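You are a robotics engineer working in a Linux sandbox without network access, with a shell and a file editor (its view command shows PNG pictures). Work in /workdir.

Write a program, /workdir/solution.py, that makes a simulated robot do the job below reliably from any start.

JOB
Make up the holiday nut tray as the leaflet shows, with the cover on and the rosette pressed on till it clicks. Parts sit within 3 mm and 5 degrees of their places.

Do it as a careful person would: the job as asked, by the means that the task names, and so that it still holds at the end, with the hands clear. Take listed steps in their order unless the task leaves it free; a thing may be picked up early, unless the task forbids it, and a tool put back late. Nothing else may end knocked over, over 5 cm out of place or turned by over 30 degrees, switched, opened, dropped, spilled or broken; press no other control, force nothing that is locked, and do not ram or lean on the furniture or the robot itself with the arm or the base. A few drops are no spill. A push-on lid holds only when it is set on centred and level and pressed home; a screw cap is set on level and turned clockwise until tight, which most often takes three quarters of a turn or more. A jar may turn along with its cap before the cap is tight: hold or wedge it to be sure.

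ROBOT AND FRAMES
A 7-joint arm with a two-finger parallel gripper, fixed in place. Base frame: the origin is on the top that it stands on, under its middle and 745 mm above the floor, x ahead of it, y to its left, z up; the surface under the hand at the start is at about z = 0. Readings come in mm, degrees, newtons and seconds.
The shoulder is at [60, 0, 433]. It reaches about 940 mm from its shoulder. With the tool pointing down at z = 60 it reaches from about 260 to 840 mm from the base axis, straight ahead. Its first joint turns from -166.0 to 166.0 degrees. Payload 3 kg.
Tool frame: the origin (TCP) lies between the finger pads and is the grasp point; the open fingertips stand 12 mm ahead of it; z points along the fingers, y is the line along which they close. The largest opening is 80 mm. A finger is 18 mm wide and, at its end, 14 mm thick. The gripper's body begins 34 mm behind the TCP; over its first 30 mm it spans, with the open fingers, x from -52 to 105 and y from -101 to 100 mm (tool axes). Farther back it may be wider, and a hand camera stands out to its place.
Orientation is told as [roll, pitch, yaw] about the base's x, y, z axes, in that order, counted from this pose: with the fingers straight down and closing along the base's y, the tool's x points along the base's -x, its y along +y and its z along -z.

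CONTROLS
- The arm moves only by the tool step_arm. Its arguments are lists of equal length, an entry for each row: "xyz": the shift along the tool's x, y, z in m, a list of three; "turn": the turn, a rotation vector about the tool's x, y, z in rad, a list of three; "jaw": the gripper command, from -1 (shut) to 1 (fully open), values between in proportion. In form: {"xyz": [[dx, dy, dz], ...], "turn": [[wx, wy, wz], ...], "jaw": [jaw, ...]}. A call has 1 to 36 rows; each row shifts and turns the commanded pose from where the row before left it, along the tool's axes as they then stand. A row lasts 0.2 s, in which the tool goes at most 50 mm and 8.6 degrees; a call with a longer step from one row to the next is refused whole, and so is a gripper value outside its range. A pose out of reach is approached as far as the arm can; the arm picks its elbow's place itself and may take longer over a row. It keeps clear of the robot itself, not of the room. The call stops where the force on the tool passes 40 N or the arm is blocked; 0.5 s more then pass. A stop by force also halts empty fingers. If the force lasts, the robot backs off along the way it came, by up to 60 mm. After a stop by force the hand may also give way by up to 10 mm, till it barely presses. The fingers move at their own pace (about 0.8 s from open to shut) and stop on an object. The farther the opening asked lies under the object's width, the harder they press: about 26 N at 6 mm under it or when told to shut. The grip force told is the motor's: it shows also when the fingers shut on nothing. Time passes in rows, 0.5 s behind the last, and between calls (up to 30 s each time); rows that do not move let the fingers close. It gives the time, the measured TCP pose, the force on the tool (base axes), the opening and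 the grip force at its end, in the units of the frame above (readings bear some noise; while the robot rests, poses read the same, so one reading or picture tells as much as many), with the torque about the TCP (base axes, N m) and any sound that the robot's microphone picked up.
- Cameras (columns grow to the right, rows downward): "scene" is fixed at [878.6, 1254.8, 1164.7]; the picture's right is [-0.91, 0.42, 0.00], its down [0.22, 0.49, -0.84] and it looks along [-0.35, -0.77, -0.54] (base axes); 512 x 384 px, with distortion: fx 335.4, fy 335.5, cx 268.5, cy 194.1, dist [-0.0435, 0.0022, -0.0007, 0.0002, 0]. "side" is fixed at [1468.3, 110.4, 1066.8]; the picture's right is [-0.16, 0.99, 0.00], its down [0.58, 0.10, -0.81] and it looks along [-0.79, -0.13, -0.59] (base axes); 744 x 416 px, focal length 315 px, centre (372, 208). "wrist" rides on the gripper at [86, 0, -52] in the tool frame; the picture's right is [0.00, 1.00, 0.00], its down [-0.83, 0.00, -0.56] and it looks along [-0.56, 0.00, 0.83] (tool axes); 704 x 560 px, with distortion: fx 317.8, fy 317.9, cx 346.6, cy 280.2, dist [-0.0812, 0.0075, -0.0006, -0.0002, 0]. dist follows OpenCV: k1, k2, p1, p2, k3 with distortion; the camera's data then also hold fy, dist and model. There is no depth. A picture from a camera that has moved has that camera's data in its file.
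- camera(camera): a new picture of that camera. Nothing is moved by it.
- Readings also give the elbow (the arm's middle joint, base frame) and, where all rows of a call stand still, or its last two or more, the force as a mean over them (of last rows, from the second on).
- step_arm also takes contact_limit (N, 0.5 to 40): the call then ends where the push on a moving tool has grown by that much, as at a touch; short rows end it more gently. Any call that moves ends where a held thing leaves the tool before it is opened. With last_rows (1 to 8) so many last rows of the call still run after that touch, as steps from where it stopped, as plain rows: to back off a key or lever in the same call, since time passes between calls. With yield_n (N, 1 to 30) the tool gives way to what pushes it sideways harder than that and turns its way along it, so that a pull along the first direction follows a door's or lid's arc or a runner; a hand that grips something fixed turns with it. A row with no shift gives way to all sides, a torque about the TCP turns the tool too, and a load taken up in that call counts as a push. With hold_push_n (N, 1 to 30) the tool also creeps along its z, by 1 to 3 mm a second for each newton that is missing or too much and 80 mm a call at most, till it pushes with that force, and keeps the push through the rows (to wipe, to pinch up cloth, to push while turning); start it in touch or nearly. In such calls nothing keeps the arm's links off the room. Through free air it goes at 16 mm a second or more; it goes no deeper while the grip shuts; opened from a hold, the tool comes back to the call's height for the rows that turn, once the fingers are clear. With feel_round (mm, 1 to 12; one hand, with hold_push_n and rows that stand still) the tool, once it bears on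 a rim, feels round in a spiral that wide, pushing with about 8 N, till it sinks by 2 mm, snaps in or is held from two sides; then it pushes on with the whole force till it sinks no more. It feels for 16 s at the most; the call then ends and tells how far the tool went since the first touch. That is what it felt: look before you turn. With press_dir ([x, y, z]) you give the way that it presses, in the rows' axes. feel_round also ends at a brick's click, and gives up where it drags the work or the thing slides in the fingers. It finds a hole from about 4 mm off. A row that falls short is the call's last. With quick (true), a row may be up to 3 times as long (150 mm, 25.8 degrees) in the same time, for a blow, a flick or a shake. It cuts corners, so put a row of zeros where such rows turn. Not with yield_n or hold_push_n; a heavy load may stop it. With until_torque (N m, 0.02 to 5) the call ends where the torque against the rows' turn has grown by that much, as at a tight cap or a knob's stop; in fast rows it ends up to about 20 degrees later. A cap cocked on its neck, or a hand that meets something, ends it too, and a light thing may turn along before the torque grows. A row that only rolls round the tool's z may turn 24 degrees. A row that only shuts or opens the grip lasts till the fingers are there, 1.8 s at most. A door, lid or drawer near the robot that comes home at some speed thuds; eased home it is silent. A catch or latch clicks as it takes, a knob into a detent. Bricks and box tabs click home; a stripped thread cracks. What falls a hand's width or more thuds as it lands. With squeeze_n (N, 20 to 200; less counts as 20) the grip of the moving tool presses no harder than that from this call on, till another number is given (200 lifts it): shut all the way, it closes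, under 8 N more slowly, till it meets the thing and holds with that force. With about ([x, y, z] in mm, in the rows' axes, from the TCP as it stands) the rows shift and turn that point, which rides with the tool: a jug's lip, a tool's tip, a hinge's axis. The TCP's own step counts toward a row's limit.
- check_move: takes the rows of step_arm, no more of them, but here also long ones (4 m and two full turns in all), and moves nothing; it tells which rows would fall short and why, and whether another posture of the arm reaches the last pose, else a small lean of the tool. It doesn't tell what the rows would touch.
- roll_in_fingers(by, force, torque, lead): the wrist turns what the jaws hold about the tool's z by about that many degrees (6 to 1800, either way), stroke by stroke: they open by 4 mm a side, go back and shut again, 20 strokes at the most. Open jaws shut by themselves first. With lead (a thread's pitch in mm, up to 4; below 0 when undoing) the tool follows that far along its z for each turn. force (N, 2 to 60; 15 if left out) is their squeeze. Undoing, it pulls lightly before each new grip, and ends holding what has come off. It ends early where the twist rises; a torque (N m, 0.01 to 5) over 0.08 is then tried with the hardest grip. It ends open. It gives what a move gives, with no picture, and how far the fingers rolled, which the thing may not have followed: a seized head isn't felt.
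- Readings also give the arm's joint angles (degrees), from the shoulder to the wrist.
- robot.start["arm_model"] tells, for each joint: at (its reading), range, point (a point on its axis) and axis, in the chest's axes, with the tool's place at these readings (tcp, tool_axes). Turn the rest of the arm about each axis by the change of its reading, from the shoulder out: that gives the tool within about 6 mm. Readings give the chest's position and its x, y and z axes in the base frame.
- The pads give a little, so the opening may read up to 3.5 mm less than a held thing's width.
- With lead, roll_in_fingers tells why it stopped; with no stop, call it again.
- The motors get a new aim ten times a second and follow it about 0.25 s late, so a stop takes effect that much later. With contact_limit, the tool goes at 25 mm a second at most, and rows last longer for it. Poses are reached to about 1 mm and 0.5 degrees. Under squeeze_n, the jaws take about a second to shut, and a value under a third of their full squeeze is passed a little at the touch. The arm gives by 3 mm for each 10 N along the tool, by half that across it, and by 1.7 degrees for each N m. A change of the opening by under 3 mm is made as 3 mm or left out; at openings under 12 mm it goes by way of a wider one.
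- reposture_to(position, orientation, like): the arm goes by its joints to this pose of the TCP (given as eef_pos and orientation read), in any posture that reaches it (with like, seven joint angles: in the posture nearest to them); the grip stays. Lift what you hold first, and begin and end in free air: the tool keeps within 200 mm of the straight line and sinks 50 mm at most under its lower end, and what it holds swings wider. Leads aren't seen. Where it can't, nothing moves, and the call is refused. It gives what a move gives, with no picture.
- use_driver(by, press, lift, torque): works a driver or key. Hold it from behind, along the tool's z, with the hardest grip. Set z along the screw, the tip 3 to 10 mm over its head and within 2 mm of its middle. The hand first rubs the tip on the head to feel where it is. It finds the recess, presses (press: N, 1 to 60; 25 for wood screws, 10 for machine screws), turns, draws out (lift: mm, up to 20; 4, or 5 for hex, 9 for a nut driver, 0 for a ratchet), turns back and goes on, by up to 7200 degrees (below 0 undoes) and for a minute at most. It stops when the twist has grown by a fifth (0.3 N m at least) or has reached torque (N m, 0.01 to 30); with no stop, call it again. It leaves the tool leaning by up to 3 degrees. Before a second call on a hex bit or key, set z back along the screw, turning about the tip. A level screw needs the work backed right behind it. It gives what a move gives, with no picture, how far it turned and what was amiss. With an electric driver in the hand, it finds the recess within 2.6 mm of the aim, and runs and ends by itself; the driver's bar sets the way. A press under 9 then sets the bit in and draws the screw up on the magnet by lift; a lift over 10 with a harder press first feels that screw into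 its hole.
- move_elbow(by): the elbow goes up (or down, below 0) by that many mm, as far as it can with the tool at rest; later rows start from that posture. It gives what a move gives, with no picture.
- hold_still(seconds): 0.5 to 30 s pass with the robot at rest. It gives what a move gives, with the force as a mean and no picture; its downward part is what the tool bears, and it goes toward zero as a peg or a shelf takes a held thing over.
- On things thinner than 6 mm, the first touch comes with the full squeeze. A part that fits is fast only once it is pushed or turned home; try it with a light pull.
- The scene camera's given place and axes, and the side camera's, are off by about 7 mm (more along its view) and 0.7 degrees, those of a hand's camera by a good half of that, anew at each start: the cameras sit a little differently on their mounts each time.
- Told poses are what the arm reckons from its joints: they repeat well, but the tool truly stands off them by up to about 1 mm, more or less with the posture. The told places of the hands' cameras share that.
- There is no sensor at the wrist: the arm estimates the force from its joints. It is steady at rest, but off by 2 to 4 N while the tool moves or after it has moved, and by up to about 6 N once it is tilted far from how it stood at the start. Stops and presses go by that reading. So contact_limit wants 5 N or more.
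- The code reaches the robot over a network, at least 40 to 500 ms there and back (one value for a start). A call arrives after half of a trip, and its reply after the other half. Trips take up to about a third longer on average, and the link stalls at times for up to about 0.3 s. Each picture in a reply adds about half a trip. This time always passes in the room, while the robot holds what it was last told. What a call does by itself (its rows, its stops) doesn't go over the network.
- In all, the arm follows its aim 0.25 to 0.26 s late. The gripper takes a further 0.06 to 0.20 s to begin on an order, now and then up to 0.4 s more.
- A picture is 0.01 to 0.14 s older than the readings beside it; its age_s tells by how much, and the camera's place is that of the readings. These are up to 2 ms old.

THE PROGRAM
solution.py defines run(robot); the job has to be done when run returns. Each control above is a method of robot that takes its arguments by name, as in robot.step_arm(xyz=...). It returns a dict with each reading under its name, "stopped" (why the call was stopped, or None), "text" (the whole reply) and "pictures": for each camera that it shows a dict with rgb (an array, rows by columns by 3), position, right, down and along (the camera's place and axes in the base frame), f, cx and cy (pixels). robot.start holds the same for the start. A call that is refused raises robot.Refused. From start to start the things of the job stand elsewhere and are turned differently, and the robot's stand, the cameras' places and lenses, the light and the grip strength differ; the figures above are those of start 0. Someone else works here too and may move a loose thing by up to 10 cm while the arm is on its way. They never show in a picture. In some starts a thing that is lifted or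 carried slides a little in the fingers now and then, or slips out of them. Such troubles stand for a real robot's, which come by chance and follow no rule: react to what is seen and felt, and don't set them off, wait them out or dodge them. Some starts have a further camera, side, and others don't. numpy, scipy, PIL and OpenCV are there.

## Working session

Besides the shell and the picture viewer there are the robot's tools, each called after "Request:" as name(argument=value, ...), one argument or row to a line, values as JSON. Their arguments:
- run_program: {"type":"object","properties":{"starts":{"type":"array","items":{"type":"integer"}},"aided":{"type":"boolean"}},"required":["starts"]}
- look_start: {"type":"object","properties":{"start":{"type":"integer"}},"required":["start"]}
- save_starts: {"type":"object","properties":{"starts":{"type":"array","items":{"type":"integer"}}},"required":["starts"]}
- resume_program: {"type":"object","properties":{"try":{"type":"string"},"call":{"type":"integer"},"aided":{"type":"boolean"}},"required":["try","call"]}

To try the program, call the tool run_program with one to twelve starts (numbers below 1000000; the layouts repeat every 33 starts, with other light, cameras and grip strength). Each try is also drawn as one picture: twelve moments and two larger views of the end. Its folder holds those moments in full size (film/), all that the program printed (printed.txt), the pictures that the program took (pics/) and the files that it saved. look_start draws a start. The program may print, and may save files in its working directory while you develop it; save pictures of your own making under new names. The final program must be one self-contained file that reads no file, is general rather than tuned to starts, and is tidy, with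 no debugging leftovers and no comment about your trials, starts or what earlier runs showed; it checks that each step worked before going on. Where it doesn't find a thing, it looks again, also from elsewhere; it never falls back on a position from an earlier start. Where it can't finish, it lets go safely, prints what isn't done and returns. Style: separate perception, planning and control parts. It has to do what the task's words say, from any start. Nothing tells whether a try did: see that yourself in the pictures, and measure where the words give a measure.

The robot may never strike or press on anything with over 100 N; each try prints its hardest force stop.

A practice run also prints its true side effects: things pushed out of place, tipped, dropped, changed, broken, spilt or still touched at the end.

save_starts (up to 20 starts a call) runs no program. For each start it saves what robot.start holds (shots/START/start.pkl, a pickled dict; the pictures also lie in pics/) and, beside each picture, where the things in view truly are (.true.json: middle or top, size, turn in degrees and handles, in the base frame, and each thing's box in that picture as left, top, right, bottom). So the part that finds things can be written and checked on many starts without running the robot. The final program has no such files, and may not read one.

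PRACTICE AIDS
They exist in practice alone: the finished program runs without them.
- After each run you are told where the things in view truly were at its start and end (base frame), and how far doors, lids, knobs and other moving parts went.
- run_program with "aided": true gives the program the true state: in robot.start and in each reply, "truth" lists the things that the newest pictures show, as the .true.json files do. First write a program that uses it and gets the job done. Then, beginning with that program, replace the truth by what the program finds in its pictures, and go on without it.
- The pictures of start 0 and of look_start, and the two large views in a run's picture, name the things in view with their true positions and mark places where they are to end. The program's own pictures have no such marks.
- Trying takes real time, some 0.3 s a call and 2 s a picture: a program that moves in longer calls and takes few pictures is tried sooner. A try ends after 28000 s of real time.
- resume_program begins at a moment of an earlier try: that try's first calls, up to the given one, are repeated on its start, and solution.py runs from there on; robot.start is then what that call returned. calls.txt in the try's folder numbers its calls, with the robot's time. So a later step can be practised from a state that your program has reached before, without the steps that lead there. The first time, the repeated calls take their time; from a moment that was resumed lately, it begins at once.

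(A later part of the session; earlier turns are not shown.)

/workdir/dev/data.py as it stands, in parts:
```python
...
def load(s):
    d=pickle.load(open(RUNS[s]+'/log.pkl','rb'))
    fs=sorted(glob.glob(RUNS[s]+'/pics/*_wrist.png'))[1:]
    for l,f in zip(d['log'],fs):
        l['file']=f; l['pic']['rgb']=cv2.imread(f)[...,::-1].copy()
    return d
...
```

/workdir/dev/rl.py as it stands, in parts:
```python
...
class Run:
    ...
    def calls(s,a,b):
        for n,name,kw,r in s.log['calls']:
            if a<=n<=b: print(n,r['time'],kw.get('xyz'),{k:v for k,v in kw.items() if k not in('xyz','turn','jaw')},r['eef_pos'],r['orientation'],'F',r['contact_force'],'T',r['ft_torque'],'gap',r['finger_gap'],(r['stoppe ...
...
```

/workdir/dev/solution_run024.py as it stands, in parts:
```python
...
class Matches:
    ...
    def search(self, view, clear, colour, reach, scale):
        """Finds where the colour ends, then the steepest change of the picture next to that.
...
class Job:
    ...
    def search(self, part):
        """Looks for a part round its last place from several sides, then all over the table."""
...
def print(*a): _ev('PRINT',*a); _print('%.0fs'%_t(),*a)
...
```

```bash
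cd /workdir && W=200 ./ev 024_start68 225 275; cd dev; python3 -c "
from rl import *
R=Run('024_start68'); R.calls(116,124)
" | cut -c1-200; cd ..; W=200 ./ev 024_start51 185 262;  W=200 ./ev 024_start73 170 200; W=200 ./ev 024_start80 145 215
```

```text
 225.2 #108 fit short divider q0.63 [0.96,0.94,0] shown0.71 moved [0.7,-1.3,1.5,0.2,-0.8,0.1] err[0.3,-0.4,-1.6] tilt 1.8/0 dyaw 0.1
 225.2 #109 plan short divider cost3 [359,-36,28,36,-1,-2] -> [288,-10,36,112,0,0] 24
 241.4 #116 hand short divider q0.60 [0.83,0.3,0.67] slid [0.4,0.3,0.4,0,0,0] doubt [0.1,0.1,0.3,0.5,0.1,0.1] err[-0.6,0.7,-1.6] tilt 0.3/1 dyaw -0.2 gap 2.4
 241.4 #116 fit tray q0.83 [0.83] shown0.71 moved [0.9,-0.2,-0.1,0,0,0.1] err[-0.5,0,0.2] tilt 0.0/0 dyaw -0.1
 250.2 #121 stop row 3: contact [343.2,-51.3,43] F [2.8,-6,0.8] gap 2.4
 259.3 #126 fit tray q0.98 [0.98] shown0.88 moved [-0.4,0.5,-0.5,0,0,0] err[-0.1,-0.4,-0.3] tilt 0.0/0 dyaw -0.1
 259.3 #126 SITS short divider 18.3 q0.96 [0.96] shown0.73 [0.2,-0.1,9.4,0,-5.7,0] err[-0.5,-0.7,0] tilt 5.7/6 dyaw -0.1
 263.7 #128 POSTURE True [23,0,-36,125,-24,0,-18] [19,0,-32,125,-24,0,-18]
 266.8 #129 POSTURE True [-13,20,0,75,0,85,-42] [-13,20,-1,75,0,85,-42]
 271.1 #132 fit tray q0.91 [0.91] shown0.91 moved [0.2,-0.4,0.4,0,0,0] err[-0.3,-0.1,0.1] tilt 0.0/0 dyaw -0.1
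 271.1 #132 SITS short divider 2.9 q0.98 [0.98] shown0.73 [0,-0.1,2.9,0,0,0] err[-0.9,0.5,-6] tilt 0.0/6 dyaw -0.1
 271.1 #133 plan short divider cost32 [382,-41,29,41,0,0] -> [229,-16,36,118,0,0] 16
117 243.8 3 {'contact_limit': 8} [342.3, -51.6, 71.7] [0.1, 3.6, 102.3] F [0.8, -0.7, 1.0] T [0.08, 0.14, 0.08] gap 2.4  
118 246.3 8 {'contact_limit': 10} [342.3, -51.8, 56.4] [0.1, 3.1, 102.3] F [0.8, -1.8, 4.8] T [0.17, 0.26, 0.36] gap 2.4  
119 248.0 4 {} [341.3, -48.8, 55.4] [0.0, 3.4, 102.3] F [1.4, -3.4, 4.6] T [0.18, 0.09, 0.08] gap 2.4  
120 250.2 6 {'contact_limit': 12} [343.1, -51.3, 43.5] [-0.3, -0.2, 101.9] F [1.8, -0.5, 6.4] T [0.21, -0.09, 0.26] gap 2.4  
121 251.8 11 {'contact_limit': 9} [343.2, -51.3, 43.0] [-0.3, 0.1, 101.9] F [2.8, -6.0, 0.8] T [0.17, -0.05, 0.26] gap 2.4 stopped in row 3: the force on the tool changed by as much a 
122 253.1 1 {} [341.6, -51.3, 43.1] [-0.1, -0.3, 101.9] F [0.2, -2.0, 1.7] T [0.34, -0.07, 0.23] gap 20.4  
123 255.3 6 {} [341.1, -50.9, 93.4] [-0.1, -0.3, 101.9] F [-0.1, -1.5, -0.7] T [-0.03, 0.18, -0.24] gap 20.4  
 194.8 #123 hand short divider q0.76 [0.85,0,0.67] slid [0.4,0.7,-0.1,0,0,0] doubt [0.1,0.1,0.8,0.5,0.1,0.1] err[2.1,-0.7,0.4] tilt 0.3/0 dyaw 0.4 gap 2.2
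 194.8 #123 fit tray q0.98 [0.98] shown0.70 moved [-0.1,0.6,0.4,0,0,0] err[1.8,0.3,0.5] tilt 0.0/0 dyaw 0.2
 196.4 #125 stop row 7: contact [423.3,33.3,61.3] F [-0.7,1.6,3.6] gap 2.2
 199.9 #127 stop row 5: contact [422.7,32.6,58.5] F [-0.3,-1.5,1.4] gap 2.2
 201.5 #127 PRINT Setback: the short divider caught on the way into its place.
 205.0 #131 hand short divider q0.76 [0.85,0,0.67] slid [-0.5,1,-0.1,0,0,0.1] doubt [0.1,0.1,0.9,0.5,0.1,0.1] err[2,0.5,0.2] tilt 0.2/0 dyaw 0.5 gap 2.2
 205.0 #131 fit tray q0.98 [0.98] shown0.71 moved [-0.3,0.1,0.1,0,0,0.1] err[2.1,0.4,0.6] tilt 0.0/0 dyaw 0.3
 210.4 #135 stop row 4: contact [426.7,31.1,58.5] F [0.9,-0.7,2] gap 2.4
 211.7 #135 PRINT Setback: the short divider caught on the way into its place.
 216.4 #139 stop row 18: contact [355.6,-142,39.8] F [0.7,-3,-0.5] gap 2.4
 223.9 #142 plan short divider cost1 [328,-26,40,-20,0,-1] -> [366,5,37,-52,0,0] 24
 225.6 #145 fit short divider q0.72 [0.96,0.53,0.67] shown0.71 moved [0.3,0.3,-1.1,0,-0.3,0.5] err[1.1,-0.1,8.7] tilt 0.5/0 dyaw 0.2
 225.6 #146 plan short divider cost1 [328,-26,39,-19,0,-1] -> [366,5,37,-52,0,0] 24
 237.8 #153 hand short divider q0.67 [0.67,0,0.67] slid [0.2,1.2,-0.1,0,0,0] doubt [0.1,0.1,1,0.5,0.1,0.1] err[1.6,0.1,8.9] tilt 0.1/1 dyaw -0.1 gap 1.8
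 237.8 #153 fit tray q0.98 [0.98] shown0.70 moved [0.3,0.1,0.1,0,0,0] err[1.9,0.2,0.7] tilt 0.0/0 dyaw 0.3
 245.8 #159 stop row 5: contact [423.9,30.5,44.3] F [0.4,-3.1,1.9] gap 1.8
 253.9 #164 fit tray q0.95 [0.95] shown0.80 moved [0.3,-0.5,-0.4,0,0,0] err[1.3,0.3,0.3] tilt 0.0/0 dyaw 0.3
 253.9 #164 SITS short divider 0.5 q0.95 [0.95] shown0.71 [0,0,0.2,0,-0.2,0] err[1,0.3,0.5] tilt 0.2/0 dyaw 0.3
 253.9 #165 plan red cup cost23 [622,38,36,-18,1,0] -> [476,7,51,-23,0,0] 72
 176.1 #110 hand short divider q0.68 [0.8,0.58,0.67] slid [0.6,0.8,0.6,0,0,0.1] doubt [0.1,0.1,0.3,0.5,0.1,0] err[-0.4,0.5,0.3] tilt 0.0/0 dyaw -0.3 gap 2.3
 176.1 #110 fit tray q0.96 [0.96] shown0.73 moved [0.4,0.7,0.1,0,0,0] err[-1.2,0.5,0.7] tilt 0.0/0 dyaw -0.2
 181.2 #114 stop row 5: contact [369.1,-65.3,53.2] F [-2.4,-0.3,0.4] gap 2.7
 182.7 #114 PRINT Setback: the short divider caught on the way into its place.
 186.0 #118 hand short divider q0.44 [0.65,0,0.67] slid [0.6,0.7,-0.1,0,0,0.1] doubt [0.1,0.1,1,0.5,0.1,0.1] err[-0.1,1.6,0.3] tilt 0.6/3 dyaw 0.2 gap 2.3
 186.0 #118 fit tray q0.96 [0.96] shown0.72 moved [-0.1,-0.4,-0.1,0,0,0.1] err[-1.1,-0.1,0.7] tilt 0.0/0 dyaw -0.1
 193.7 #124 stop row 10: contact [369.7,-66,36.3] F [1.6,2.8,-0.5] gap 2.3
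 150.8 #93 hand long divider q0.72 [0.78,0,0.67] slid [-0.5,0.3,-0.4,0,0,0.1] doubt [0.1,0.1,0.9,0.5,0.1,0.1] err[0,-0.6,-0.3] tilt 0.2/1 dyaw -0.4 gap 2.6
 150.8 #93 fit tray q0.96 [0.96] shown0.80 moved [1,0.4,0.3,0,0,0] err[0.9,-0.6,0.3] tilt 0.0/0 dyaw -0.3
 155.8 #97 stop row 4: contact [245,-186.9,53.9] F [0.9,2.5,-0.5] gap 2.6
 157.2 #97 PRINT Setback: the long divider caught on the way into its place.
 160.4 #101 hand long divider q0.74 [0.81,0,0.67] slid [0,0.2,0.3,0,0,0] doubt [0.1,0.1,0.9,0.5,0.1,0.1] err[0.2,-0.4,0.3] tilt 0.7/3 dyaw -0.1 gap 2.6
 160.4 #101 fit tray q0.93 [0.93] shown0.80 moved [-0.1,-0.2,0.2,0,0,0] err[0.8,-0.4,0.5] tilt 0.0/0 dyaw -0.3
 166.9 #107 stop row 4: contact [246,-185,51] F [4,3.5,0.6] gap 2.6
 168.3 #107 PRINT Setback: the long divider caught on the way into its place.
 173.8 #111 stop row 20: contact [388.6,-50.1,36.4] F [0.7,-1,-1] gap 2.6
 181.6 #114 plan long divider cost33 [332,-9,37,-37,1,0] -> [263,-48,37,92,0,0] 24
 182.8 #117 fit long divider q0.42 [0.94,0,0.33] shown1.00 moved [0.6,1,-0.3,0,-0.2,0.5] err[0.8,-0.1,6.5] tilt 0.5/0 dyaw -0.0
 182.8 #117 recognise long divider True 1 [394.8,-55,19] err[0.8,0,0] tilt 0.0/0 dyaw -0.0
 182.8 #118 plan long divider cost33 [333,-9,30,-37,0,0] -> [263,-48,37,92,0,0] 24
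 196.3 #125 hand long divider q0.73 [0.79,0,0.67] slid [-0.1,0.4,-0.1,0,0,0] doubt [0.1,0.1,0.8,0.5,0.1,0.1] err[0.4,-0.5,-0.3] tilt 0.3/0 dyaw -0.1 gap 2.6
 196.3 #125 fit tray q0.95 [0.95] shown0.81 moved [2,-0.1,-0.1,0,0,0.3] err[0.3,-0.7,0.5] tilt 0.0/0 dyaw 0.1
 203.9 #131 stop row 11: contact [243.3,-186.3,36.1] F [1.6,0,-0.4] gap 2.6
 212.8 #136 fit tray q0.81 [0.81] shown0.79 moved [-0.7,-0.4,-0.5,0,0,0] err[0.5,0.1,-0.1] tilt 0.0/0 dyaw 0.1
 212.8 #136 SITS long divider 0.2 q0.93 [0.93] shown0.85 [0,0,-0.1,0,-0.1,0] err[0.7,0.6,-0.2] tilt 0.1/0 dyaw 0.1
 212.8 #137 plan short divider cost10 [345,-71,30,26,0,0] -> [292,-41,36,-5,0,0] 24
```

```bash
cd /workdir && cat src/10_vision.py
```

```text
# =============================================================================
# Perception: pictures, colours and fitting a shape's edges to them
# =============================================================================

MARGIN = 48                         # pixels added round a picture when its lens is straightened


def ramp(values, low, high):
    return np.clip((values - low) / (high - low), 0, 1).astype(np.float32)


def told_pose(picture):
    """The camera's pose as the robot reckons it."""
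    axes = np.transpose([picture["right"], picture["down"], picture["along"]])
    pose = shift(*picture["position"])
    pose[:3, :3] = Rotation.from_matrix(axes).as_matrix()
    return pose


def colour_cast(rgb):
    """The camera's tint, from the bright and nearly grey pixels of a picture."""
    pixels = np.log(cv2.resize(rgb, None, fx=0.2, fy=0.2, interpolation=cv2.INTER_AREA) + 6.0)
    pixels = pixels.reshape(-1, 3)
    tint = pixels - pixels[:, [1]]
    usable = (pixels[:, 1] > np.log(70)) & (pixels.max(axis=1) < np.log(245))
    cast = np.array([0.02, 0.0, -0.04])
    for width in (0.14, 0.10, 0.07, 0.05):
        grey = usable & (length(tint - cast) < width)
        if grey.any():
            cast = np.median(tint[grey], axis=0)
    return cast


class Camera:
    """The wrist camera's lens, tint and seat on the hand."""

    def __init__(self, picture, tool):
        self.seat = inverse(tool) @ told_pose(picture)
        self.correction = np.eye(4)             # its true pose in the frame of its told pose
        self.calibrated = False
        self.cast = colour_cast(picture["rgb"])
        height, width = picture["rgb"].shape[:2]
        self.focal = float(picture["f"])
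        self.centre = np.array([picture["cx"], picture["cy"]]) + MARGIN
        lens = np.array([[picture["f"], 0, picture["cx"]],
                         [0, picture.get("fy", picture["f"]), picture["cy"]], [0, 0, 1]])
        straight = np.array([[self.focal, 0, self.centre[0]],
                             [0, self.focal, self.centre[1]], [0, 0, 1]])
        self.size = (width + 2 * MARGIN, height + 2 * MARGIN)
        self.source = cv2.initUndistortRectifyMap(lens, np.array(picture.get("dist", [0.0] * 5)),
                                                  None, straight, self.size, cv2.CV_32FC1)
        x, y = self.source
        self.covered = (x > 1) & (x < width - 2) & (y > 1) & (y < height - 2)

    @property
    def mount(self):
        """Its true pose in the tool frame."""
        return self.seat @ self.correction


class View:
    """One picture of the wrist camera, freed of the lens's distortion."""

    def __init__(self, camera, picture, opening):
        self.camera, self.told, self.opening = camera, told_pose(picture), opening
        self.rgb = cv2.remap(np.ascontiguousarray(picture["rgb"]), *camera.source,
                             cv2.INTER_CUBIC, borderMode=cv2.BORDER_REPLICATE)
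        self.smooth = cv2.GaussianBlur(self.rgb.astype(np.float32), (0, 0), 0.7)
        self.colours = {}               # maps that have been made, in bytes to save memory

    @property
    def pose(self):
        return self.told @ self.camera.correction

    @property
    def tool(self):
        return self.told @ inverse(self.camera.seat)

    def project(self, points):
        """The pixels of points in the base frame, and their depths."""
        local = moved(inverse(self.pose), points)
        depth = local[..., 2]
        pixels = local[..., :2] / np.maximum(depth, 5)[..., None]
        return pixels * self.camera.focal + self.camera.centre, depth

    def paint(self, mask, points, value, grow):
        """Fills the outline of these points, grown by some pixels, in a mask."""
        pixels, depth = self.project(points)
        if np.any(depth > 5):
            hull = cv2.convexHull(np.round(pixels).astype(np.int32))
            cv2.fillConvexPoly(mask, hull, value)
            cv2.polylines(mask, [hull], True, value, 2 * grow + 1)

    def clear(self, covers=BASE_BLOCKS):
        """The pixels that neither the hand nor these sets of points hide."""
        mask = self.camera.covered.astype(np.uint8)
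        boxes = hand_boxes(self.opening)[:8]
        for box in boxes:
            self.paint(mask, moved(self.tool, box_corners([box])), 0,
                       3 if self.camera.calibrated else 26)
        for points in covers:
            self.paint(mask, points[self.project(points)[1] > 5], 0, 2)
        return mask

    def colour(self, name, pixels):
        """How much these pixels look like the named colour, from 0 to 1."""
        if name not in self.colours:
            logs = np.log(self.smooth + 6) - self.camera.cast.astype(np.float32)
            red, green, blue = cv2.split(logs)
            likeness = 255 * COLOURS[name](red - green, blue - green, (red + green + blue) / 3)
            self.colours[name] = likeness if name == "glass" else np.round(likeness).astype(np.uint8)
        return sample(self.colours[name], pixels) / np.float32(255)


def darker(light, size):
    """By how much each pixel is darker than the light surfaces near it."""
    small = cv2.resize(light, None, fx=0.25, fy=0.25, interpolation=cv2.INTER_AREA)
    window = np.ones((size // 4, size // 4), np.uint8)
    small = cv2.blur(cv2.morphologyEx(small, cv2.MORPH_CLOSE, window), window.shape)
    return cv2.resize(small, light.shape[::-1]) - light


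# Each takes log(red / green), log(blue / green) and the log of the brightness.
COLOURS = {
    "red": lambda r, b, light: ramp(r - np.abs(b) * np.where(b < 0, 1.1, 0.8), 0.16, 0.48),
    "blue": lambda r, b, light: ramp(b - r, 0.14, 0.42) * ramp(b, 0.06, 0.2) * ramp(r, 0.14, 0.02),
    "green": lambda r, b, light: ramp(-r, 0.04, 0.24) * ramp(b, 0.1, -0.04) * ramp(b - r, -0.2, 0),
    "purple": lambda r, b, light: ramp(b, 0.1, 0.34) * ramp(r, 0.04, 0.18) * ramp(b - r, -0.25, -0.05),
    "gold": lambda r, b, light: ramp(-b, 0.3, 0.56) * ramp(r + b, 0.0, -0.2),
    "brown": lambda r, b, light: (ramp(r - b, 0.06, 0.26) * ramp(r + 0.8 * b, -0.06, 0.04)
                                  * ramp(r, 0.62, 0.45) * ramp(darker(light, 100), 0.1, 0.45)),
    "white": lambda r, b, light: ramp(darker(light, 120), 0.75, 0.25) * ramp(np.hypot(r, b), 0.24, 0.13),
    "cream": lambda r, b, light: ramp(r - b, 0.015, 0.05) * ramp(r - b, 0.22, 0.14) * ramp(light, 4, 4.4),
    "glass": lambda r, b, light: cv2.GaussianBlur(6 * (b - r), (0, 0), 1.0),
}


def sample(image, pixels):
    pixels = pixels.astype(np.float32)
    return cv2.remap(image, pixels[..., 0], pixels[..., 1], cv2.INTER_LINEAR)


class Edges:
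    """Points along a shape's edges. One shows where just one of its two faces is in sight.

    The roughness tells how far the real outline strays from them.
    """

    def __init__(self, groups, roughness=0.0):
        self.roughness = roughness
        self.point, self.along, self.outward, self.face, self.other_face = (
            np.concatenate(column) for column in zip(*groups))


def edge(start, end, face, other_face, spacing, outward=None):
    count = max(1, round(length(end - start) / spacing))
    points = start + ((np.arange(count) + 0.5) / count)[:, None] * (end - start)
    outward = face + other_face if outward is None else outward
    return (points, *(np.tile(vector, (count, 1))
                      for vector in (unit(end - start), outward, face, other_face)))


def swept(loops, spacing, hollow=False):
    """The edges of a solid given by anticlockwise loops of corners, from its foot up.

    The loops of a hollow solid go on over its top and down its inside.
    """
    loops = np.array(loops, float)
    above, ahead = np.roll(loops, -1, axis=0), np.roll(loops, -1, axis=1)
    faces = unit(np.cross(ahead - loops, above - loops))
    below = np.roll(faces, 1, axis=0)
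    if not hollow:
        faces[-1], below[0] = UP, -UP
    groups = []
    for level, corner in np.ndindex(loops.shape[:2]):
        here = level, corner
        groups.append(edge(loops[here], ahead[here], faces[here], below[here], spacing))
        if not hollow and level < len(loops) - 1:
            groups.append(edge(loops[here], above[here], faces[here],
                               faces[level, corner - 1], spacing))
    return groups


def lathed(profile, spacing, count=40):
    return swept([ring(radius, z, count) for radius, z in profile], spacing)


def mouth(radius, middle, count=40):
    """The edge of a round opening in a top face."""
    loop = ring(radius, 0, count)
    return [edge(loop[i - 1] + middle, loop[i] + middle, UP, 0 * UP, 100, -loop[i]) for i in range(count)]


def line_loop(loop, spacing):
    """A line that shows from all sides."""
    loop = np.array(loop, float)
    groups = []
    for start, end in zip(np.roll(loop, 1, axis=0), loop):
        outward = np.cross(unit(end - start), UP)
        groups.append(edge(start, end, UP, -UP, spacing, outward + UP / 7))
    return groups


class Matches:
    """Where a picture shows the edges of a posed shape, across each edge in pixels."""

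    def __init__(self, view, clear, edges, pose, colour, reach):
        sight = moved(inverse(pose), view.pose[:3, 3]) - edges.point
        shows = ((sight * edges.face).sum(axis=1) > 0) != ((sight * edges.other_face).sum(axis=1) > 0)
        points = moved(pose, edges.point[shows])
        pixels, depth = view.project(points)
        along = view.project(points + edges.along[shows] @ pose[:3, :3].T)[0] - pixels
        outward = view.project(points + unit(edges.outward[shows]) @ pose[:3, :3].T)[0] - pixels
        normal = unit(along[:, ::-1] * [1, -1])
        normal *= np.sign((normal * outward).sum(axis=1))[:, None]
        seen = (depth > 20) & (length(along) * depth > 0.25 * view.camera.focal)
        if seen.any():
            probes = pixels[:, None] + np.array([-3, 3])[:, None] * normal[:, None]
            seen &= sample(clear, probes).min(axis=1) > 0
        self.share = seen.sum() / max(1, shows.sum())
        self.points, self.pixels, self.normal = points[seen], pixels[seen], normal[seen]
        self.offset = self.strength = np.zeros(seen.sum())
        self.gradient = np.zeros((seen.sum(), 3))
        self.blur = 1.0
        if seen.any():
            self.gradient = np.stack([((view.project(self.points + 0.1 * axis)[0] - self.pixels)
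                                       * self.normal).sum(axis=1) / 0.1 for axis in np.eye(3)], 1)
            scale = view.camera.focal / depth[seen].mean()
            self.blur += edges.roughness * scale
            self.search(view, clear, colour, max(1.5 + self.blur, reach * scale), scale)

    def search(self, view, clear, colour, reach, scale):
        """Finds where the colour ends, then the steepest change of the picture next to that.

        With no colour any change counts; "rim" stands for a thin gold line behind glass.
        """
        steps = np.arange(-np.ceil(reach) - 4, np.ceil(reach) + 4.1, 0.5)
        lines = self.pixels[:, None] + steps[:, None] * self.normal[:, None]
        rgb = sample(view.smooth, lines)
        sharp = length(ndimage.gaussian_filter1d(rgb, 1.5, axis=1, order=1))
        if colour is None:
            mark = 18 * sharp / (length(rgb) + 30)
        elif colour == "rim":
            width = max(2.5, 1.8 * scale)
            tint = view.colour("glass", lines)
            sharp = ndimage.gaussian_filter1d(tint, width, axis=1, order=2, truncate=6) * width ** 2
            mark = 2.5 * (sharp - width * np.abs(ndimage.gaussian_filter1d(tint, width, axis=1, order=1)))
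        else:
            mark = -7 * ndimage.gaussian_filter1d(view.colour(colour, lines), 2, axis=1, order=1)
        mark[:, :8] = mark[:, -8:] = 0
        mark *= ndimage.minimum_filter1d(sample(clear, lines), 7, axis=1)
        best = (np.tanh(1.5 * mark) * np.exp(-0.5 * (steps / reach) ** 2)).argmax(axis=1)
        rows = np.arange(len(best))
        self.strength = ramp(mark[rows, best], 0.08, 0.3)
        best = np.clip(best, 4, len(steps) - 5)
        best += sharp[rows[:, None], best[:, None] + np.arange(-3, 4)].argmax(axis=1) - 3
        before, peak, after = (sharp[rows, best + i] for i in (-1, 0, 1))
        bend = np.minimum(before - 2 * peak + after, -1e-6)
        self.offset = steps[best] + 0.5 * np.clip(0.5 * (before - after) / bend, -1, 1)

    def slopes(self, frame):
        """How the edges move in the picture for each mm and degree that they move in a frame."""
        gradient = self.gradient @ frame[:3, :3]
        return np.hstack([gradient, np.radians(np.cross(moved(inverse(frame), self.points), gradient))])

    def hits(self):
        """For each edge point, how clearly the picture has an edge right there."""
        slack = 0.2 + self.blur + 0.35 * length(self.gradient)
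        return self.strength * (np.abs(self.offset) < slack)


def motion(step):
    return shift(*step[:3]) @ turn(*step[3:])


def motion_of(pose):
    return np.r_[pose[:3, 3], turn_vector(pose)]


def robust_step(slopes, offsets, strength, prior, spread):
    """The step that explains most of the offsets, and how closely it is known."""
    step = np.zeros(len(spread))
    scale = max(0.7, np.sqrt(np.average(offsets ** 2, weights=strength + 1e-6)))
    for shrink in (1.5, 1, 0.7, 0.5, 0.35, 0.35):
        misses = (offsets - slopes @ step) / max(0.7, scale * shrink)
        weights = 0.5 * strength / (1 + misses ** 2) ** 2
        normal = slopes.T @ (slopes * weights[:, None]) + np.diag(1 / spread ** 2)
        step = np.linalg.solve(normal, slopes.T @ (weights * offsets) + prior / spread ** 2)
    return step, np.sqrt(np.diag(np.linalg.inv(normal)))


class Fit:
    """A shape's pose fitted to pictures, with how much of it they show and bear out.

    The shape is a list of (edges, colour inside them). The spread tells by how many mm
    and degrees, along and about its own axes, the pose may be off the given one.
    """

    def __init__(self, shape, pose, sights, spread, reaches=(6, 3, 1.5, 0.5), pivot=0.0):
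        anchor = pose @ shift(z=pivot)
        self.pose, self.doubt = pose, np.array(spread, float)
        for reach in reaches:
            frame = self.pose @ shift(z=pivot)
            found = self.match(shape, sights, reach)
            if not any(len(m.points) for m in found):
                break
            step, self.doubt = robust_step(
                np.vstack([m.slopes(frame) / m.blur for m in found]),
                np.concatenate([m.offset / m.blur for m in found]),
                np.concatenate([m.strength for m in found]), motion_of(inverse(frame) @ anchor),
                np.array(spread, float))
            self.pose = frame @ motion(step) @ shift(z=-pivot)
        self.found = self.match(shape, sights, 0.5)
        hits = [np.concatenate([m.hits() for m in self.found[i::len(shape)]] + [[]])
                for i in range(len(shape))]
        self.scores = [h.sum() / (len(h) + 2) for h in hits]
        self.quality = np.mean([score for score, h in zip(self.scores, hits) if len(h) > 3] or 0)
        self.shown = sum(m.share for m in self.found) / len(shape)

    def match(self, shape, sights, reach):
        return [Matches(view, clear, edges, self.pose, colour, reach)
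                for view, clear in sights for edges, colour in shape]
```

```bash
cd /workdir/dev && ls ../runs | tr '\n' ' '; cat > t_div.py <<'E'
from rl import *
import re
rows=[]
for d in sorted(glob.glob('/workdir/runs/0[12]*')):
    try: L=open(d+'/events.txt').read().split('\n'); log=pickle.load(open(d+'/log.pkl','rb'))
    except Exception: continue
    V={v['n']:v for v in log['views']}
    for i,l in enumerate(L):
        m=re.search(r'#(\d+) +hand (\w+) divider q(\S+) .*slid (\[[^]]*\]).*err(\[[^]]*\]).*dyaw (\S+)',l)
        t=m and re.search(r'fit tray q(\S+) .*err(\[[^]]*\]).*dyaw (\S+)',L[i+1])
        if not t: continue
        v=V[int(m.group(1))]; P=[p[2] for p in v['parts'] if p[4]][0]
        e=(np.array(eval(m.group(5)))-eval(t.group(2)))@P[:3,:3]; sl=eval(m.group(4))
        nxt=next((x for x in L[i+2:] if 'SITS' in x or 'caught' in x or ' hand ' in x),'')
        s=re.search(r'SITS \w+ divider (\S+)',nxt)
        bad='caught' in nxt or (s is not None and float(s.group(1))>5)
        if ' hand ' in nxt: continue
        rows.append((e[0],e[1],sl[1],float(m.group(6))-float(t.group(3)),sl[5],bad,m.group(2)=='short',e[2]))
        if bad: print(d[-12:],m.group(1),m.group(2),np.round(rows[-1][:5],1),'used lat %.1f'%(e[1]-sl[1]),'z %.1f'%e[2])
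r=np.array(rows,float); r=r[np.abs(r[:,:2]).max(axis=1)<6]
print(len(r),'bad',r[:,5].sum(),'short bad',r[r[:,6]>0,5].sum())
print('along mean/sd',r[:,0].mean(),r[:,0].std())
for k in (0,.25,.5,.75,1): x=r[:,1]-(1-k)*r[:,2]; print('use',k,'lat mean %.2f rms %.2f'%(x.mean(),np.sqrt((x**2).mean())))
print('slid',r[:,2].mean(),r[:,2].std(),'yaw',r[:,3].mean(),r[:,3].std(),r[:,4].std())
E
python3 t_div.py
```

```text
003_start2 004_start0 005_start0 006_start6 007_start1 007_start19 008_start0 008_start14 008_start17 008_start19 008_start2 008_start24 008_start25 008_start29 008_start31 008_start4 008_start7 008_start9 009_start0 010_start6 011_start6 012_start0 012_start14 012_start2 012_start24 013_start14 014_start24 015_start24 016_start0 017_start2 018_start2 019_start35 019_start37 019_start40 019_start47 019_start50 019_start52 020_start34 020_start35 020_start40 020_start58 020_start64 020_start65 021_start6 022_start36 022_start38 022_start41 022_start43 022_start49 022_start51 022_start58 022_start68 023_start6 024_start51 024_start58 024_start68 024_start73 024_start80 024_start85 Traceback (most recent call last):
  File "/workdir/dev/t_div.py", line 16, in <module>
    bad='caught' in nxt or (s is not None and float(s.group(1))>5)
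                                              ~~~~~^^^^^^^^^^^^
ValueError: could not convert string to float: 'True'
```

```bash
cd /workdir/dev && sed -i "s/s=re.search(r'SITS \\\\w+ divider (\\\\S+)',nxt)/s=re.search(r'SITS \\\\w+ divider (inf|[\\\\d.]+)',nxt)/" t_div.py && python3 t_div.py
```

```text
/012_start14 64 long [-0.5  1.8  2.  -1.5 -0.4] used lat -0.2 z 0.8
/020_start35 214 short [-0.5 -0.2  0.5 -0.2  0. ] used lat -0.7 z -1.1
/020_start40 147 short [ 1.  -0.8  0.6  0.   0.2] used lat -1.4 z -1.0
/022_start49 121 short [ 0.6 -0.5  0.6  0.2  0.1] used lat -1.1 z -0.9
/024_start51 123 short [ 0.9 -0.5  0.7  0.2 -0. ] used lat -1.2 z -0.1
/024_start51 131 short [-0.1 -0.   1.   0.2  0.1] used lat -1.0 z -0.4
/024_start68 116 short [ 0.7 -0.   0.3 -0.1 -0. ] used lat -0.3 z -1.8
/024_start73 110 short [ 0.  -0.8  0.8 -0.1  0.1] used lat -1.6 z -0.4
/024_start80 93 long [ 0.7 -0.6  0.3 -0.1  0.1] used lat -0.9 z -0.6
/024_start80 101 long [ 0.4 -0.4  0.2  0.2  0. ] used lat -0.6 z -0.2
125 bad 10.0 short bad 7.0
along mean/sd 0.07841749190748054 0.45788344184895174
use 0 lat mean -0.33 rms 0.76
use 0.25 lat mean -0.27 rms 0.67
use 0.5 lat mean -0.21 rms 0.60
use 0.75 lat mean -0.15 rms 0.55
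use 1 lat mean -0.09 rms 0.54
slid 0.2368 0.49534408243159617 yaw 0.003199999999999996 0.27826203478016903 0.1389422901783327
```

```bash
cd /workdir && for d in runs/01[2-9]* runs/02*; do [ -f $d/events.txt ] && python3 - $d <<'E'
import sys,re
d=sys.argv[1]; L=open(d+'/events.txt').read().split('\n'); out=[]; n=0
for l in L:
    if ' hand ' in l:
        n+=1
        sl=re.search(r'hand (.*?) q.*slid \[([^]]*)\]',l); v=[float(x) for x in sl.group(2).split(',')]
        if max(map(abs,v))>2.6: out.append('%s:%s%s'%(l.split()[0],sl.group(1),[round(x) for x in v]))
    if 'slipped' in l: out.append(l.split()[0]+':DROP '+l.split('the ')[1].split(' slipped')[0])
if n>3: print(d[5:],n,' '.join(out).replace(', ',','))
E
done
```

```text
012_start0 24 338.9:green cup[3,0,-1,0,-2,0] 408.9:purple cup[4,0,-5,0,-6,0] 678.0:rosette[3,0,-1,0,-1,0]
012_start2 4 360.8:DROP red cup
012_start24 16 347.4:purple cup[5,0,-3,0,-5,0] 471.1:blue cup[1,0,-6,0,0,0]
019_start35 17 
019_start37 15 397.2:purple cup[0,0,-3,0,0,0] 433.3:white cup[5,0,1,0,-6,0]
019_start47 17 120.3:long divider[1,0,4,0,-6,0] 156.0:long divider[-1,0,-8,0,10,0] 297.2:DROP blue cup 416.7:white cup[-1,0,-4,0,0,0] 456.3:purple cup[2,0,-3,0,0,0]
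019_start50 15 367.9:white cup[2,0,-9,0,0,0] 400.5:purple cup[1,0,-4,0,0,0] 436.3:white cup[3,0,-4,0,0,0] 470.2:green cup[1,0,-5,0,0,0]
019_start52 17 
020_start34 18 
020_start35 16 615.0:white cup[0,0,-8,0,0,0]
020_start40 16 346.4:DROP blue cup
020_start58 13 
020_start64 15 239.8:red cup[0,0,-4,0,0,0] 654.1:rosette[0,0,-9,0,0,0]
020_start65 15 572.0:DROP cover
022_start36 15 
022_start38 15 296.3:red cup[0,0,-4,0,0,0] 794.6:DROP cover
022_start41 15 
022_start43 15 
022_start49 17 
022_start68 12 
024_start51 17 
024_start58 16 
024_start68 18 
024_start73 16 
024_start80 17 420.7:DROP white cup 552.1:white cup[0,0,-5,0,0,0]
024_start85 15 Traceback (most recent call last):
  File "<stdin>", line 6, in <module>
AttributeError: 'NoneType' object has no attribute 'group'
```

```bash
cd /workdir && grep -h -E "hand \w+ divider" runs/019*/events.txt runs/02[0-4]*/events.txt | python3 -c "
import sys,re
n=0
for l in sys.stdin:
    m=re.search(r'err\[([^]]*)\] tilt (\S+)/(\S+)',l)
    if not m: continue
    n+=1; e=[float(x) for x in m.group(1).split(',')]
    if abs(e[2])>1.6 or float(m.group(3))>1.5: print(re.sub(r' +',' ',l.strip())[:200])
print(n)"; python3 - <<'E'
import json,glob
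f=sorted(glob.glob('/workdir/shots/6/pics/*.true.json'))[0]
T=json.load(open(f)); T=T if isinstance(T,list) else T.get('things',T)
for t in T: print({k:v for k,v in t.items() if k!='box'})
E
```

```text
251.4 #128 hand long divider q0.83 [0.96, 0.85, 0.67] slid [-0.1, 1.3, -2.6, 0.9, -0.0, -0.0] doubt [0.1, 0.1, 0.4, 0.2, 0.1, 0.0] err[-0.2, 0.7, -2.1] tilt 1.1/1 dyaw 0.2 gap 2.4
285.2 #151 hand long divider q0.83 [0.98, 0.83, 0.67] slid [0.5, 0.3, -1.9, 0.8, -0.0, -0.0] doubt [0.1, 0.1, 1.3, 0.3, 0.1, 0.0] err[-1.1, -0.4, -3.8] tilt 0.9/0 dyaw -0.1 gap 2.4
319.9 #173 hand short divider q0.75 [0.8, 0.79, 0.67] slid [1.4, 1.1, -2.5, 0.9, -0.0, 0.1] doubt [0.1, 0.1, 1.5, 0.3, 0.1, 0.0] err[-0.8, 1.0, -3.6] tilt 0.7/0 dyaw 0.1 gap 2.4
432.2 #281 hand short divider q0.77 [0.84, 0.81, 0.67] slid [1.1, 1.5, -1.8, 1.0, -0.0, -0.0] doubt [0.1, 0.1, 1.5, 0.3, 0.1, 0.1] err[-1.1, 1.0, -2.3] tilt 1.1/0 dyaw 0.3 gap 2.4
511.7 #366 hand short divider q0.78 [0.85, 0.82, 0.67] slid [0.9, 1.2, -2.1, 1.0, -0.0, -0.1] doubt [0.1, 0.1, 1.4, 0.4, 0.1, 0.1] err[-0.7, 1.3, -2.1] tilt 1.0/1 dyaw 0.1 gap 2.4
147.4 #96 hand long divider q0.82 [0.97, 0.0, 0.67] slid [0.8, -0.4, -1.2, 0.0, -0.0, 0.2] doubt [0.1, 0.1, 1.3, 0.5, 0.1, 0.1] err[0.3, -0.5, -1.8] tilt 0.4/2 dyaw 0.0 gap 2.3
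120.3 #66 hand long divider q0.74 [0.81, 0.0, 0.67] slid [1.2, 0.0, 3.9, -0.0, -5.6, 0.1] doubt [0.4, 0.1, 1.6, 0.5, 1.7, 0.1] err[-1.9, -0.5, 4.3] tilt 5.6/1 dyaw -0.4 gap 2.3
156.0 #92 hand long divider q0.84 [0.95, 0.67, 0.89] slid [-1.2, 0.1, -8.5, 0.2, 10.1, 0.1] doubt [0.1, 0.2, 0.7, 0.4, 0.4, 0.1] err[1.1, 0.9, -6.4] tilt 9.7/1 dyaw -0.3 gap 2.3
138.3 #89 hand long divider q0.80 [0.82, 0.9, 0.67] slid [0.6, -0.6, -0.0, -0.1, -0.0, 0.1] doubt [0.1, 0.1, 1.7, 0.3, 0.1, 0.1] err[0.3, -0.3, 3.3] tilt 0.3/0 dyaw 0.0 gap 2.2
234.9 #160 hand short divider q0.81 [0.84, 0.93, 0.67] slid [0.4, -0.4, -0.0, -0.0, 0.0, 0.1] doubt [0.1, 0.1, 1.6, 0.3, 0.1, 0.0] err[0.4, -1.4, -2.8] tilt 0.1/1 dyaw -0.0 gap 2.4
100.1 #61 hand long divider q0.51 [0.49, 0.37, 0.67] slid [0.8, 0.7, -0.1, -0.0, 0.0, 0.1] doubt [0.1, 0.1, 0.7, 0.5, 0.1, 0.1] err[1.1, 0.4, -2.0] tilt 0.3/0 dyaw -0.1 gap 2.6
134.2 #83 hand long divider q0.55 [0.59, 0.41, 0.67] slid [-0.4, 0.2, 0.0, -0.0, 0.0, 0.1] doubt [0.1, 0.1, 1.0, 0.5, 0.1, 0.1] err[0.4, 0.5, -2.6] tilt 0.1/0 dyaw 0.1 gap 2.6
272.1 #137 hand long divider q0.86 [0.97, 0.93, 0.67] slid [-0.9, 0.9, -0.1, 0.3, 0.0, 0.1] doubt [0.1, 0.1, 0.9, 0.3, 0.1, 0.0] err[0.5, 1.2, -1.7] tilt 0.3/0 dyaw 0.2 gap 2.4
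319.6 #167 hand long divider q0.83 [0.98, 0.83, 0.67] slid [0.8, 0.7, -0.1, 0.2, 0.0, 0.0] doubt [0.2, 0.1, 1.0, 0.3, 0.1, 0.1] err[-0.1, 0.8, -2.1] tilt 0.4/0 dyaw -0.1 gap 2.4
361.8 #192 hand short divider q0.67 [0.72, 0.63, 0.67] slid [0.9, 0.5, -0.5, 0.5, 0.0, 0.0] doubt [0.1, 0.1, 0.9, 0.3, 0.1, 0.1] err[0.0, 0.7, 2.5] tilt 0.5/0 dyaw 0.1 gap 2.4
448.0 #257 hand short divider q0.55 [0.53, 0.47, 0.64] slid [0.6, 0.5, -0.2, 0.3, 0.0, 0.1] doubt [0.1, 0.1, 1.0, 0.5, 0.1, 0.1] err[-0.6, 1.3, 6.8] tilt 0.6/1 dyaw 0.4 gap 2.0
132.3 #83 hand long divider q0.82 [0.97, 0.0, 0.67] slid [0.5, 0.2, 0.5, -0.0, 0.0, -0.0] doubt [0.1, 0.1, 0.8, 0.5, 0.1, 0.1] err[1.0, 0.3, -1.9] tilt 0.1/0 dyaw -0.0 gap 2.4
160.8 #105 hand short divider q0.56 [0.45, 0.5, 0.67] slid [-0.1, 0.3, -0.0, -0.0, -0.0, 0.0] doubt [0.1, 0.1, 1.0, 0.5, 0.1, 0.1] err[-0.2, 0.3, -2.0] tilt 0.2/0 dyaw 0.2 gap 2.6
94.6 #55 hand long divider q0.85 [0.98, 0.89, 0.67] slid [0.2, 0.2, -0.2, -0.3, -0.0, 0.0] doubt [0.1, 0.1, 1.0, 0.3, 0.1, 0.0] err[0.4, -0.4, -1.8] tilt 0.3/0 dyaw 0.3 gap 2.4
89.3 #55 hand long divider q0.79 [0.9, 0.8, 0.67] slid [-0.1, 0.9, -0.1, 0.1, 0.0, -0.1] doubt [0.1, 0.1, 1.0, 0.3, 0.1, 0.1] err[-0.8, 1.0, -2.5] tilt 0.1/1 dyaw -0.4 gap 2.5
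132.3 #77 hand long divider q0.81 [0.97, 0.8, 0.67] slid [-0.0, 0.9, -0.2, -0.2, -0.0, -0.1] doubt [0.1, 0.1, 1.0, 0.3, 0.1, 0.1] err[-1.2, 0.8, -1.9] tilt 0.2/0 dyaw -0.1 gap 2.5
235.8 #119 hand short divider q0.54 [0.8, 0.17, 0.67] slid [0.2, 0.6, 0.3, -0.0, 0.0, -0.1] doubt [0.1, 0.1, 0.9, 0.5, 0.1, 0.1] err[-1.0, 0.3, -1.7] tilt 0.1/1 dyaw -0.1 gap 2.4
237.8 #153 hand short divider q0.67 [0.67, 0.0, 0.67] slid [0.2, 1.2, -0.1, 0.0, -0.0, -0.0] doubt [0.1, 0.1, 1.0, 0.5, 0.1, 0.1] err[1.6, 0.1, 8.9] tilt 0.1/1 dyaw -0.1 gap 1.8
186.0 #118 hand short divider q0.44 [0.65, 0.0, 0.67] slid [0.6, 0.7, -0.1, 0.0, 0.0, 0.1] doubt [0.1, 0.1, 1.0, 0.5, 0.1, 0.1] err[-0.1, 1.6, 0.3] tilt 0.6/3 dyaw 0.2 gap 2.3
160.4 #101 hand long divider q0.74 [0.81, 0.0, 0.67] slid [0.0, 0.2, 0.3, 0.0, 0.0, 0.0] doubt [0.1, 0.1, 0.9, 0.5, 0.1, 0.1] err[0.2, -0.4, 0.3] tilt 0.7/3 dyaw -0.1 gap 2.6
149.0 #91 hand long divider q0.72 [0.8, 0.71, 0.67] slid [-0.4, -1.1, -0.6, -1.0, -0.0, 0.0] doubt [0.1, 0.1, 1.0, 0.3, 0.1, 0.1] err[-1.3, -0.1, -2.3] tilt 1.1/1 dyaw -0.2 gap 2.6
187.2 #117 hand short divider q0.80 [0.86, 0.88, 0.67] slid [0.4, -0.1, -0.2, 0.2, 0.0, 0.1] doubt [0.1, 0.1, 0.3, 0.3, 0.1, 0.1] err[-0.1, -1.3, -2.1] tilt 0.2/1 dyaw -0.1 gap 2.6
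119
{'name': 'marble tray', 'centre': [468.0, 10.0, 18.0], 'size': [222.0, 201.0, 36.0], 'yaw': -133.0, 'tilt': 0, 'foot_top_z': [0.0, 36.0]}
{'name': 'long divider', 'centre': [605.0, 159.0, 19.0], 'size': [199.0, 3.0, 22.0], 'yaw': -45.0, 'tilt': 0, 'foot_top_z': [8.0, 30.0]}
{'name': 'short divider', 'centre': [381.0, -115.0, 19.0], 'size': [178.0, 3.0, 22.0], 'yaw': -45.0, 'tilt': 0, 'foot_top_z': [8.0, 30.0]}
{'name': 'long divider', 'centre': [578.0, 132.0, 19.0], 'size': [199.0, 3.0, 22.0], 'yaw': -45.0, 'tilt': 0, 'foot_top_z': [8.0, 30.0]}
{'name': 'short divider', 'centre': [354.0, -142.0, 19.0], 'size': [178.0, 3.0, 22.0], 'yaw': -45.0, 'tilt': 0, 'foot_top_z': [8.0, 30.0]}
{'name': 'hazelnut cup', 'centre': [711.0, 265.0, 27.0], 'size': [48.0, 48.0, 38.0], 'yaw': -135.0, 'tilt': 0, 'foot_top_z': [8.0, 46.0]}
{'name': 'chickpea cup', 'centre': [577.0, 451.0, 19.0], 'size': [48.0, 48.0, 38.0], 'yaw': -67.0, 'tilt': 0, 'foot_top_z': [0.0, 38.0]}
{'name': 'pistachio cup', 'centre': [745.0, 112.0, 27.0], 'size': [48.0, 48.0, 38.0], 'yaw': -101.0, 'tilt': 0, 'foot_top_z': [8.0, 46.0]}
{'name': 'raisin cup', 'centre': [595.0, 268.0, 27.0], 'size': [48.0, 48.0, 38.0], 'yaw': -135.0, 'tilt': 0, 'foot_top_z': [8.0, 46.0]}
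{'name': 'turkish delight cup', 'centre': [734.0, 398.0, 27.0], 'size': [48.0, 48.0, 38.0], 'yaw': -21.0, 'tilt': 0, 'foot_top_z': [8.0, 46.0]}
{'name': 'raisin cup', 'centre': [771.0, 205.0, 27.0], 'size': [48.0, 48.0, 38.0], 'yaw': -135.0, 'tilt': 0, 'foot_top_z': [8.0, 46.0]}
{'name': 'pistachio cup', 'centre': [778.0, 314.0, 27.0], 'size': [48.0, 48.0, 38.0], 'yaw': -144.0, 'tilt': 0, 'foot_top_z': [8.0, 46.0]}
{'name': 'chickpea cup', 'centre': [676.0, 197.0, 27.0], 'size': [48.0, 48.0, 38.0], 'yaw': 23.0, 'tilt': 0, 'foot_top_z': [8.0, 46.0]}
{'name': 'hazelnut cup', 'centre': [633.0, 354.0, 27.0], 'size': [48.0, 48.0, 38.0], 'yaw': -131.0, 'tilt': 0, 'foot_top_z': [8.0, 46.0]}
{'name': 'tray cover', 'centre': [223.0, -223.0, 42.0], 'size': [217.0, 196.0, 67.0], 'yaw': -135.0, 'tilt': 0, 'foot_top_z': [8.0, 75.0]}
{'name': 'rosette', 'centre': [268.0, -29.0, 19.0], 'size': [42.0, 42.0, 22.0], 'yaw': -135.0, 'tilt': 0, 'foot_top_z': [8.0, 30.0]}
```

```bash
cd /workdir/dev && cat resume.py ed.py
```

```text
"""python3 dev/resume.py RUN N [dropped]: dev solution that goes on from picture #N of that run"""
import sys,pickle,base64,glob,os
d=sorted(glob.glob(f'/workdir/runs/*{sys.argv[1]}'))[-1]; n=int(sys.argv[2]); L=pickle.load(open(d+'/log.pkl','rb'))
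v=[v for v in L['views'] if v['n']==n][0]; first=[w for w in L['views'] if len(w['parts'])>10][0]
S=dict(v={k:v.get(k) for k in('parts','leaflet','spots','hold','came_by','fitted','opening','gap','pose')},cam=[L[k] for k in('seat','cast','correction')],first=first['parts'],n=n,extra=' '.join(sys.argv[3:]))
code='''
import base64 as _b64
_RS=_pk.loads(_b64.b64decode(%r))
def _resume(s):
    v=_RS['v']; _S['n']=_RS['n']; s.camera.seat,s.camera.cast,s.camera.correction=_RS['cam']; s.camera.calibrated=True; sc=s.scene; sc.leaflet=v['leaflet']
    s.arm.opening=v['opening'] if v['opening'] is not None else v['gap']
    for k,va,pose,placed,held in v['parts']:
        p=Part(k,va,pose); p.placed=placed; sc.parts.append(p)
        if k=='tray': sc.tray=p
        if held: s.held=s.taken=p; s.hold=inverse(v['pose'])@pose; s.arm.opening=0; s.came_by=v['came_by'] or [pose]
    sc.free_spots=v['spots'] if v['spots'] is not None else [f[2][:3,3] for f,p in zip(_RS['first'],sc.parts) if p.kind=='cup' and length(f[2][:3,3]-p.pose[:3,3])>50]
    for i,st in enumerate(s.steps):
        for p in sc.all(st.kind,st.variety):
            if length(p.pose[:3,3]-s.seat(st)[:3,3])<4: p.placed=True; s.fitted[i]=p
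    todo=[i for i in range(15) if i not in s.fitted]; env=dict(globals(),s=s,sc=sc,todo=todo); exec(_RS['extra'],env)
    for i in env['todo']:
        if s.steps[i].kind=='cover' and s.held is None: s.review_cups()
        s.carry_out(i)
Job.do_all=_resume
'''%base64.b64encode(pickle.dumps(S))
os.system('/workdir/mk'); open('/workdir/solution.py','a').write(code); print(os.path.basename(d),n)
def sub(f,a,b):
    f='/workdir/src/'+f; s=open(f).read(); assert s.count(a)==1,(f,s.count(a),a[:60]); open(f,'w').write(s.replace(a,b,1))
def cut(f,start,end,new):
    f='/workdir/src/'+f; s=open(f).read(); i=s.index(start); j=s.index(end,i) if end else len(s); open(f,'w').write(s[:i]+new+s[j:])
H,V,D,E,P,C,J='00_head.py 10_vision.py 20_detect.py 25_eyes.py 30_planning.py 40_control.py 50_job.py'.split()
```

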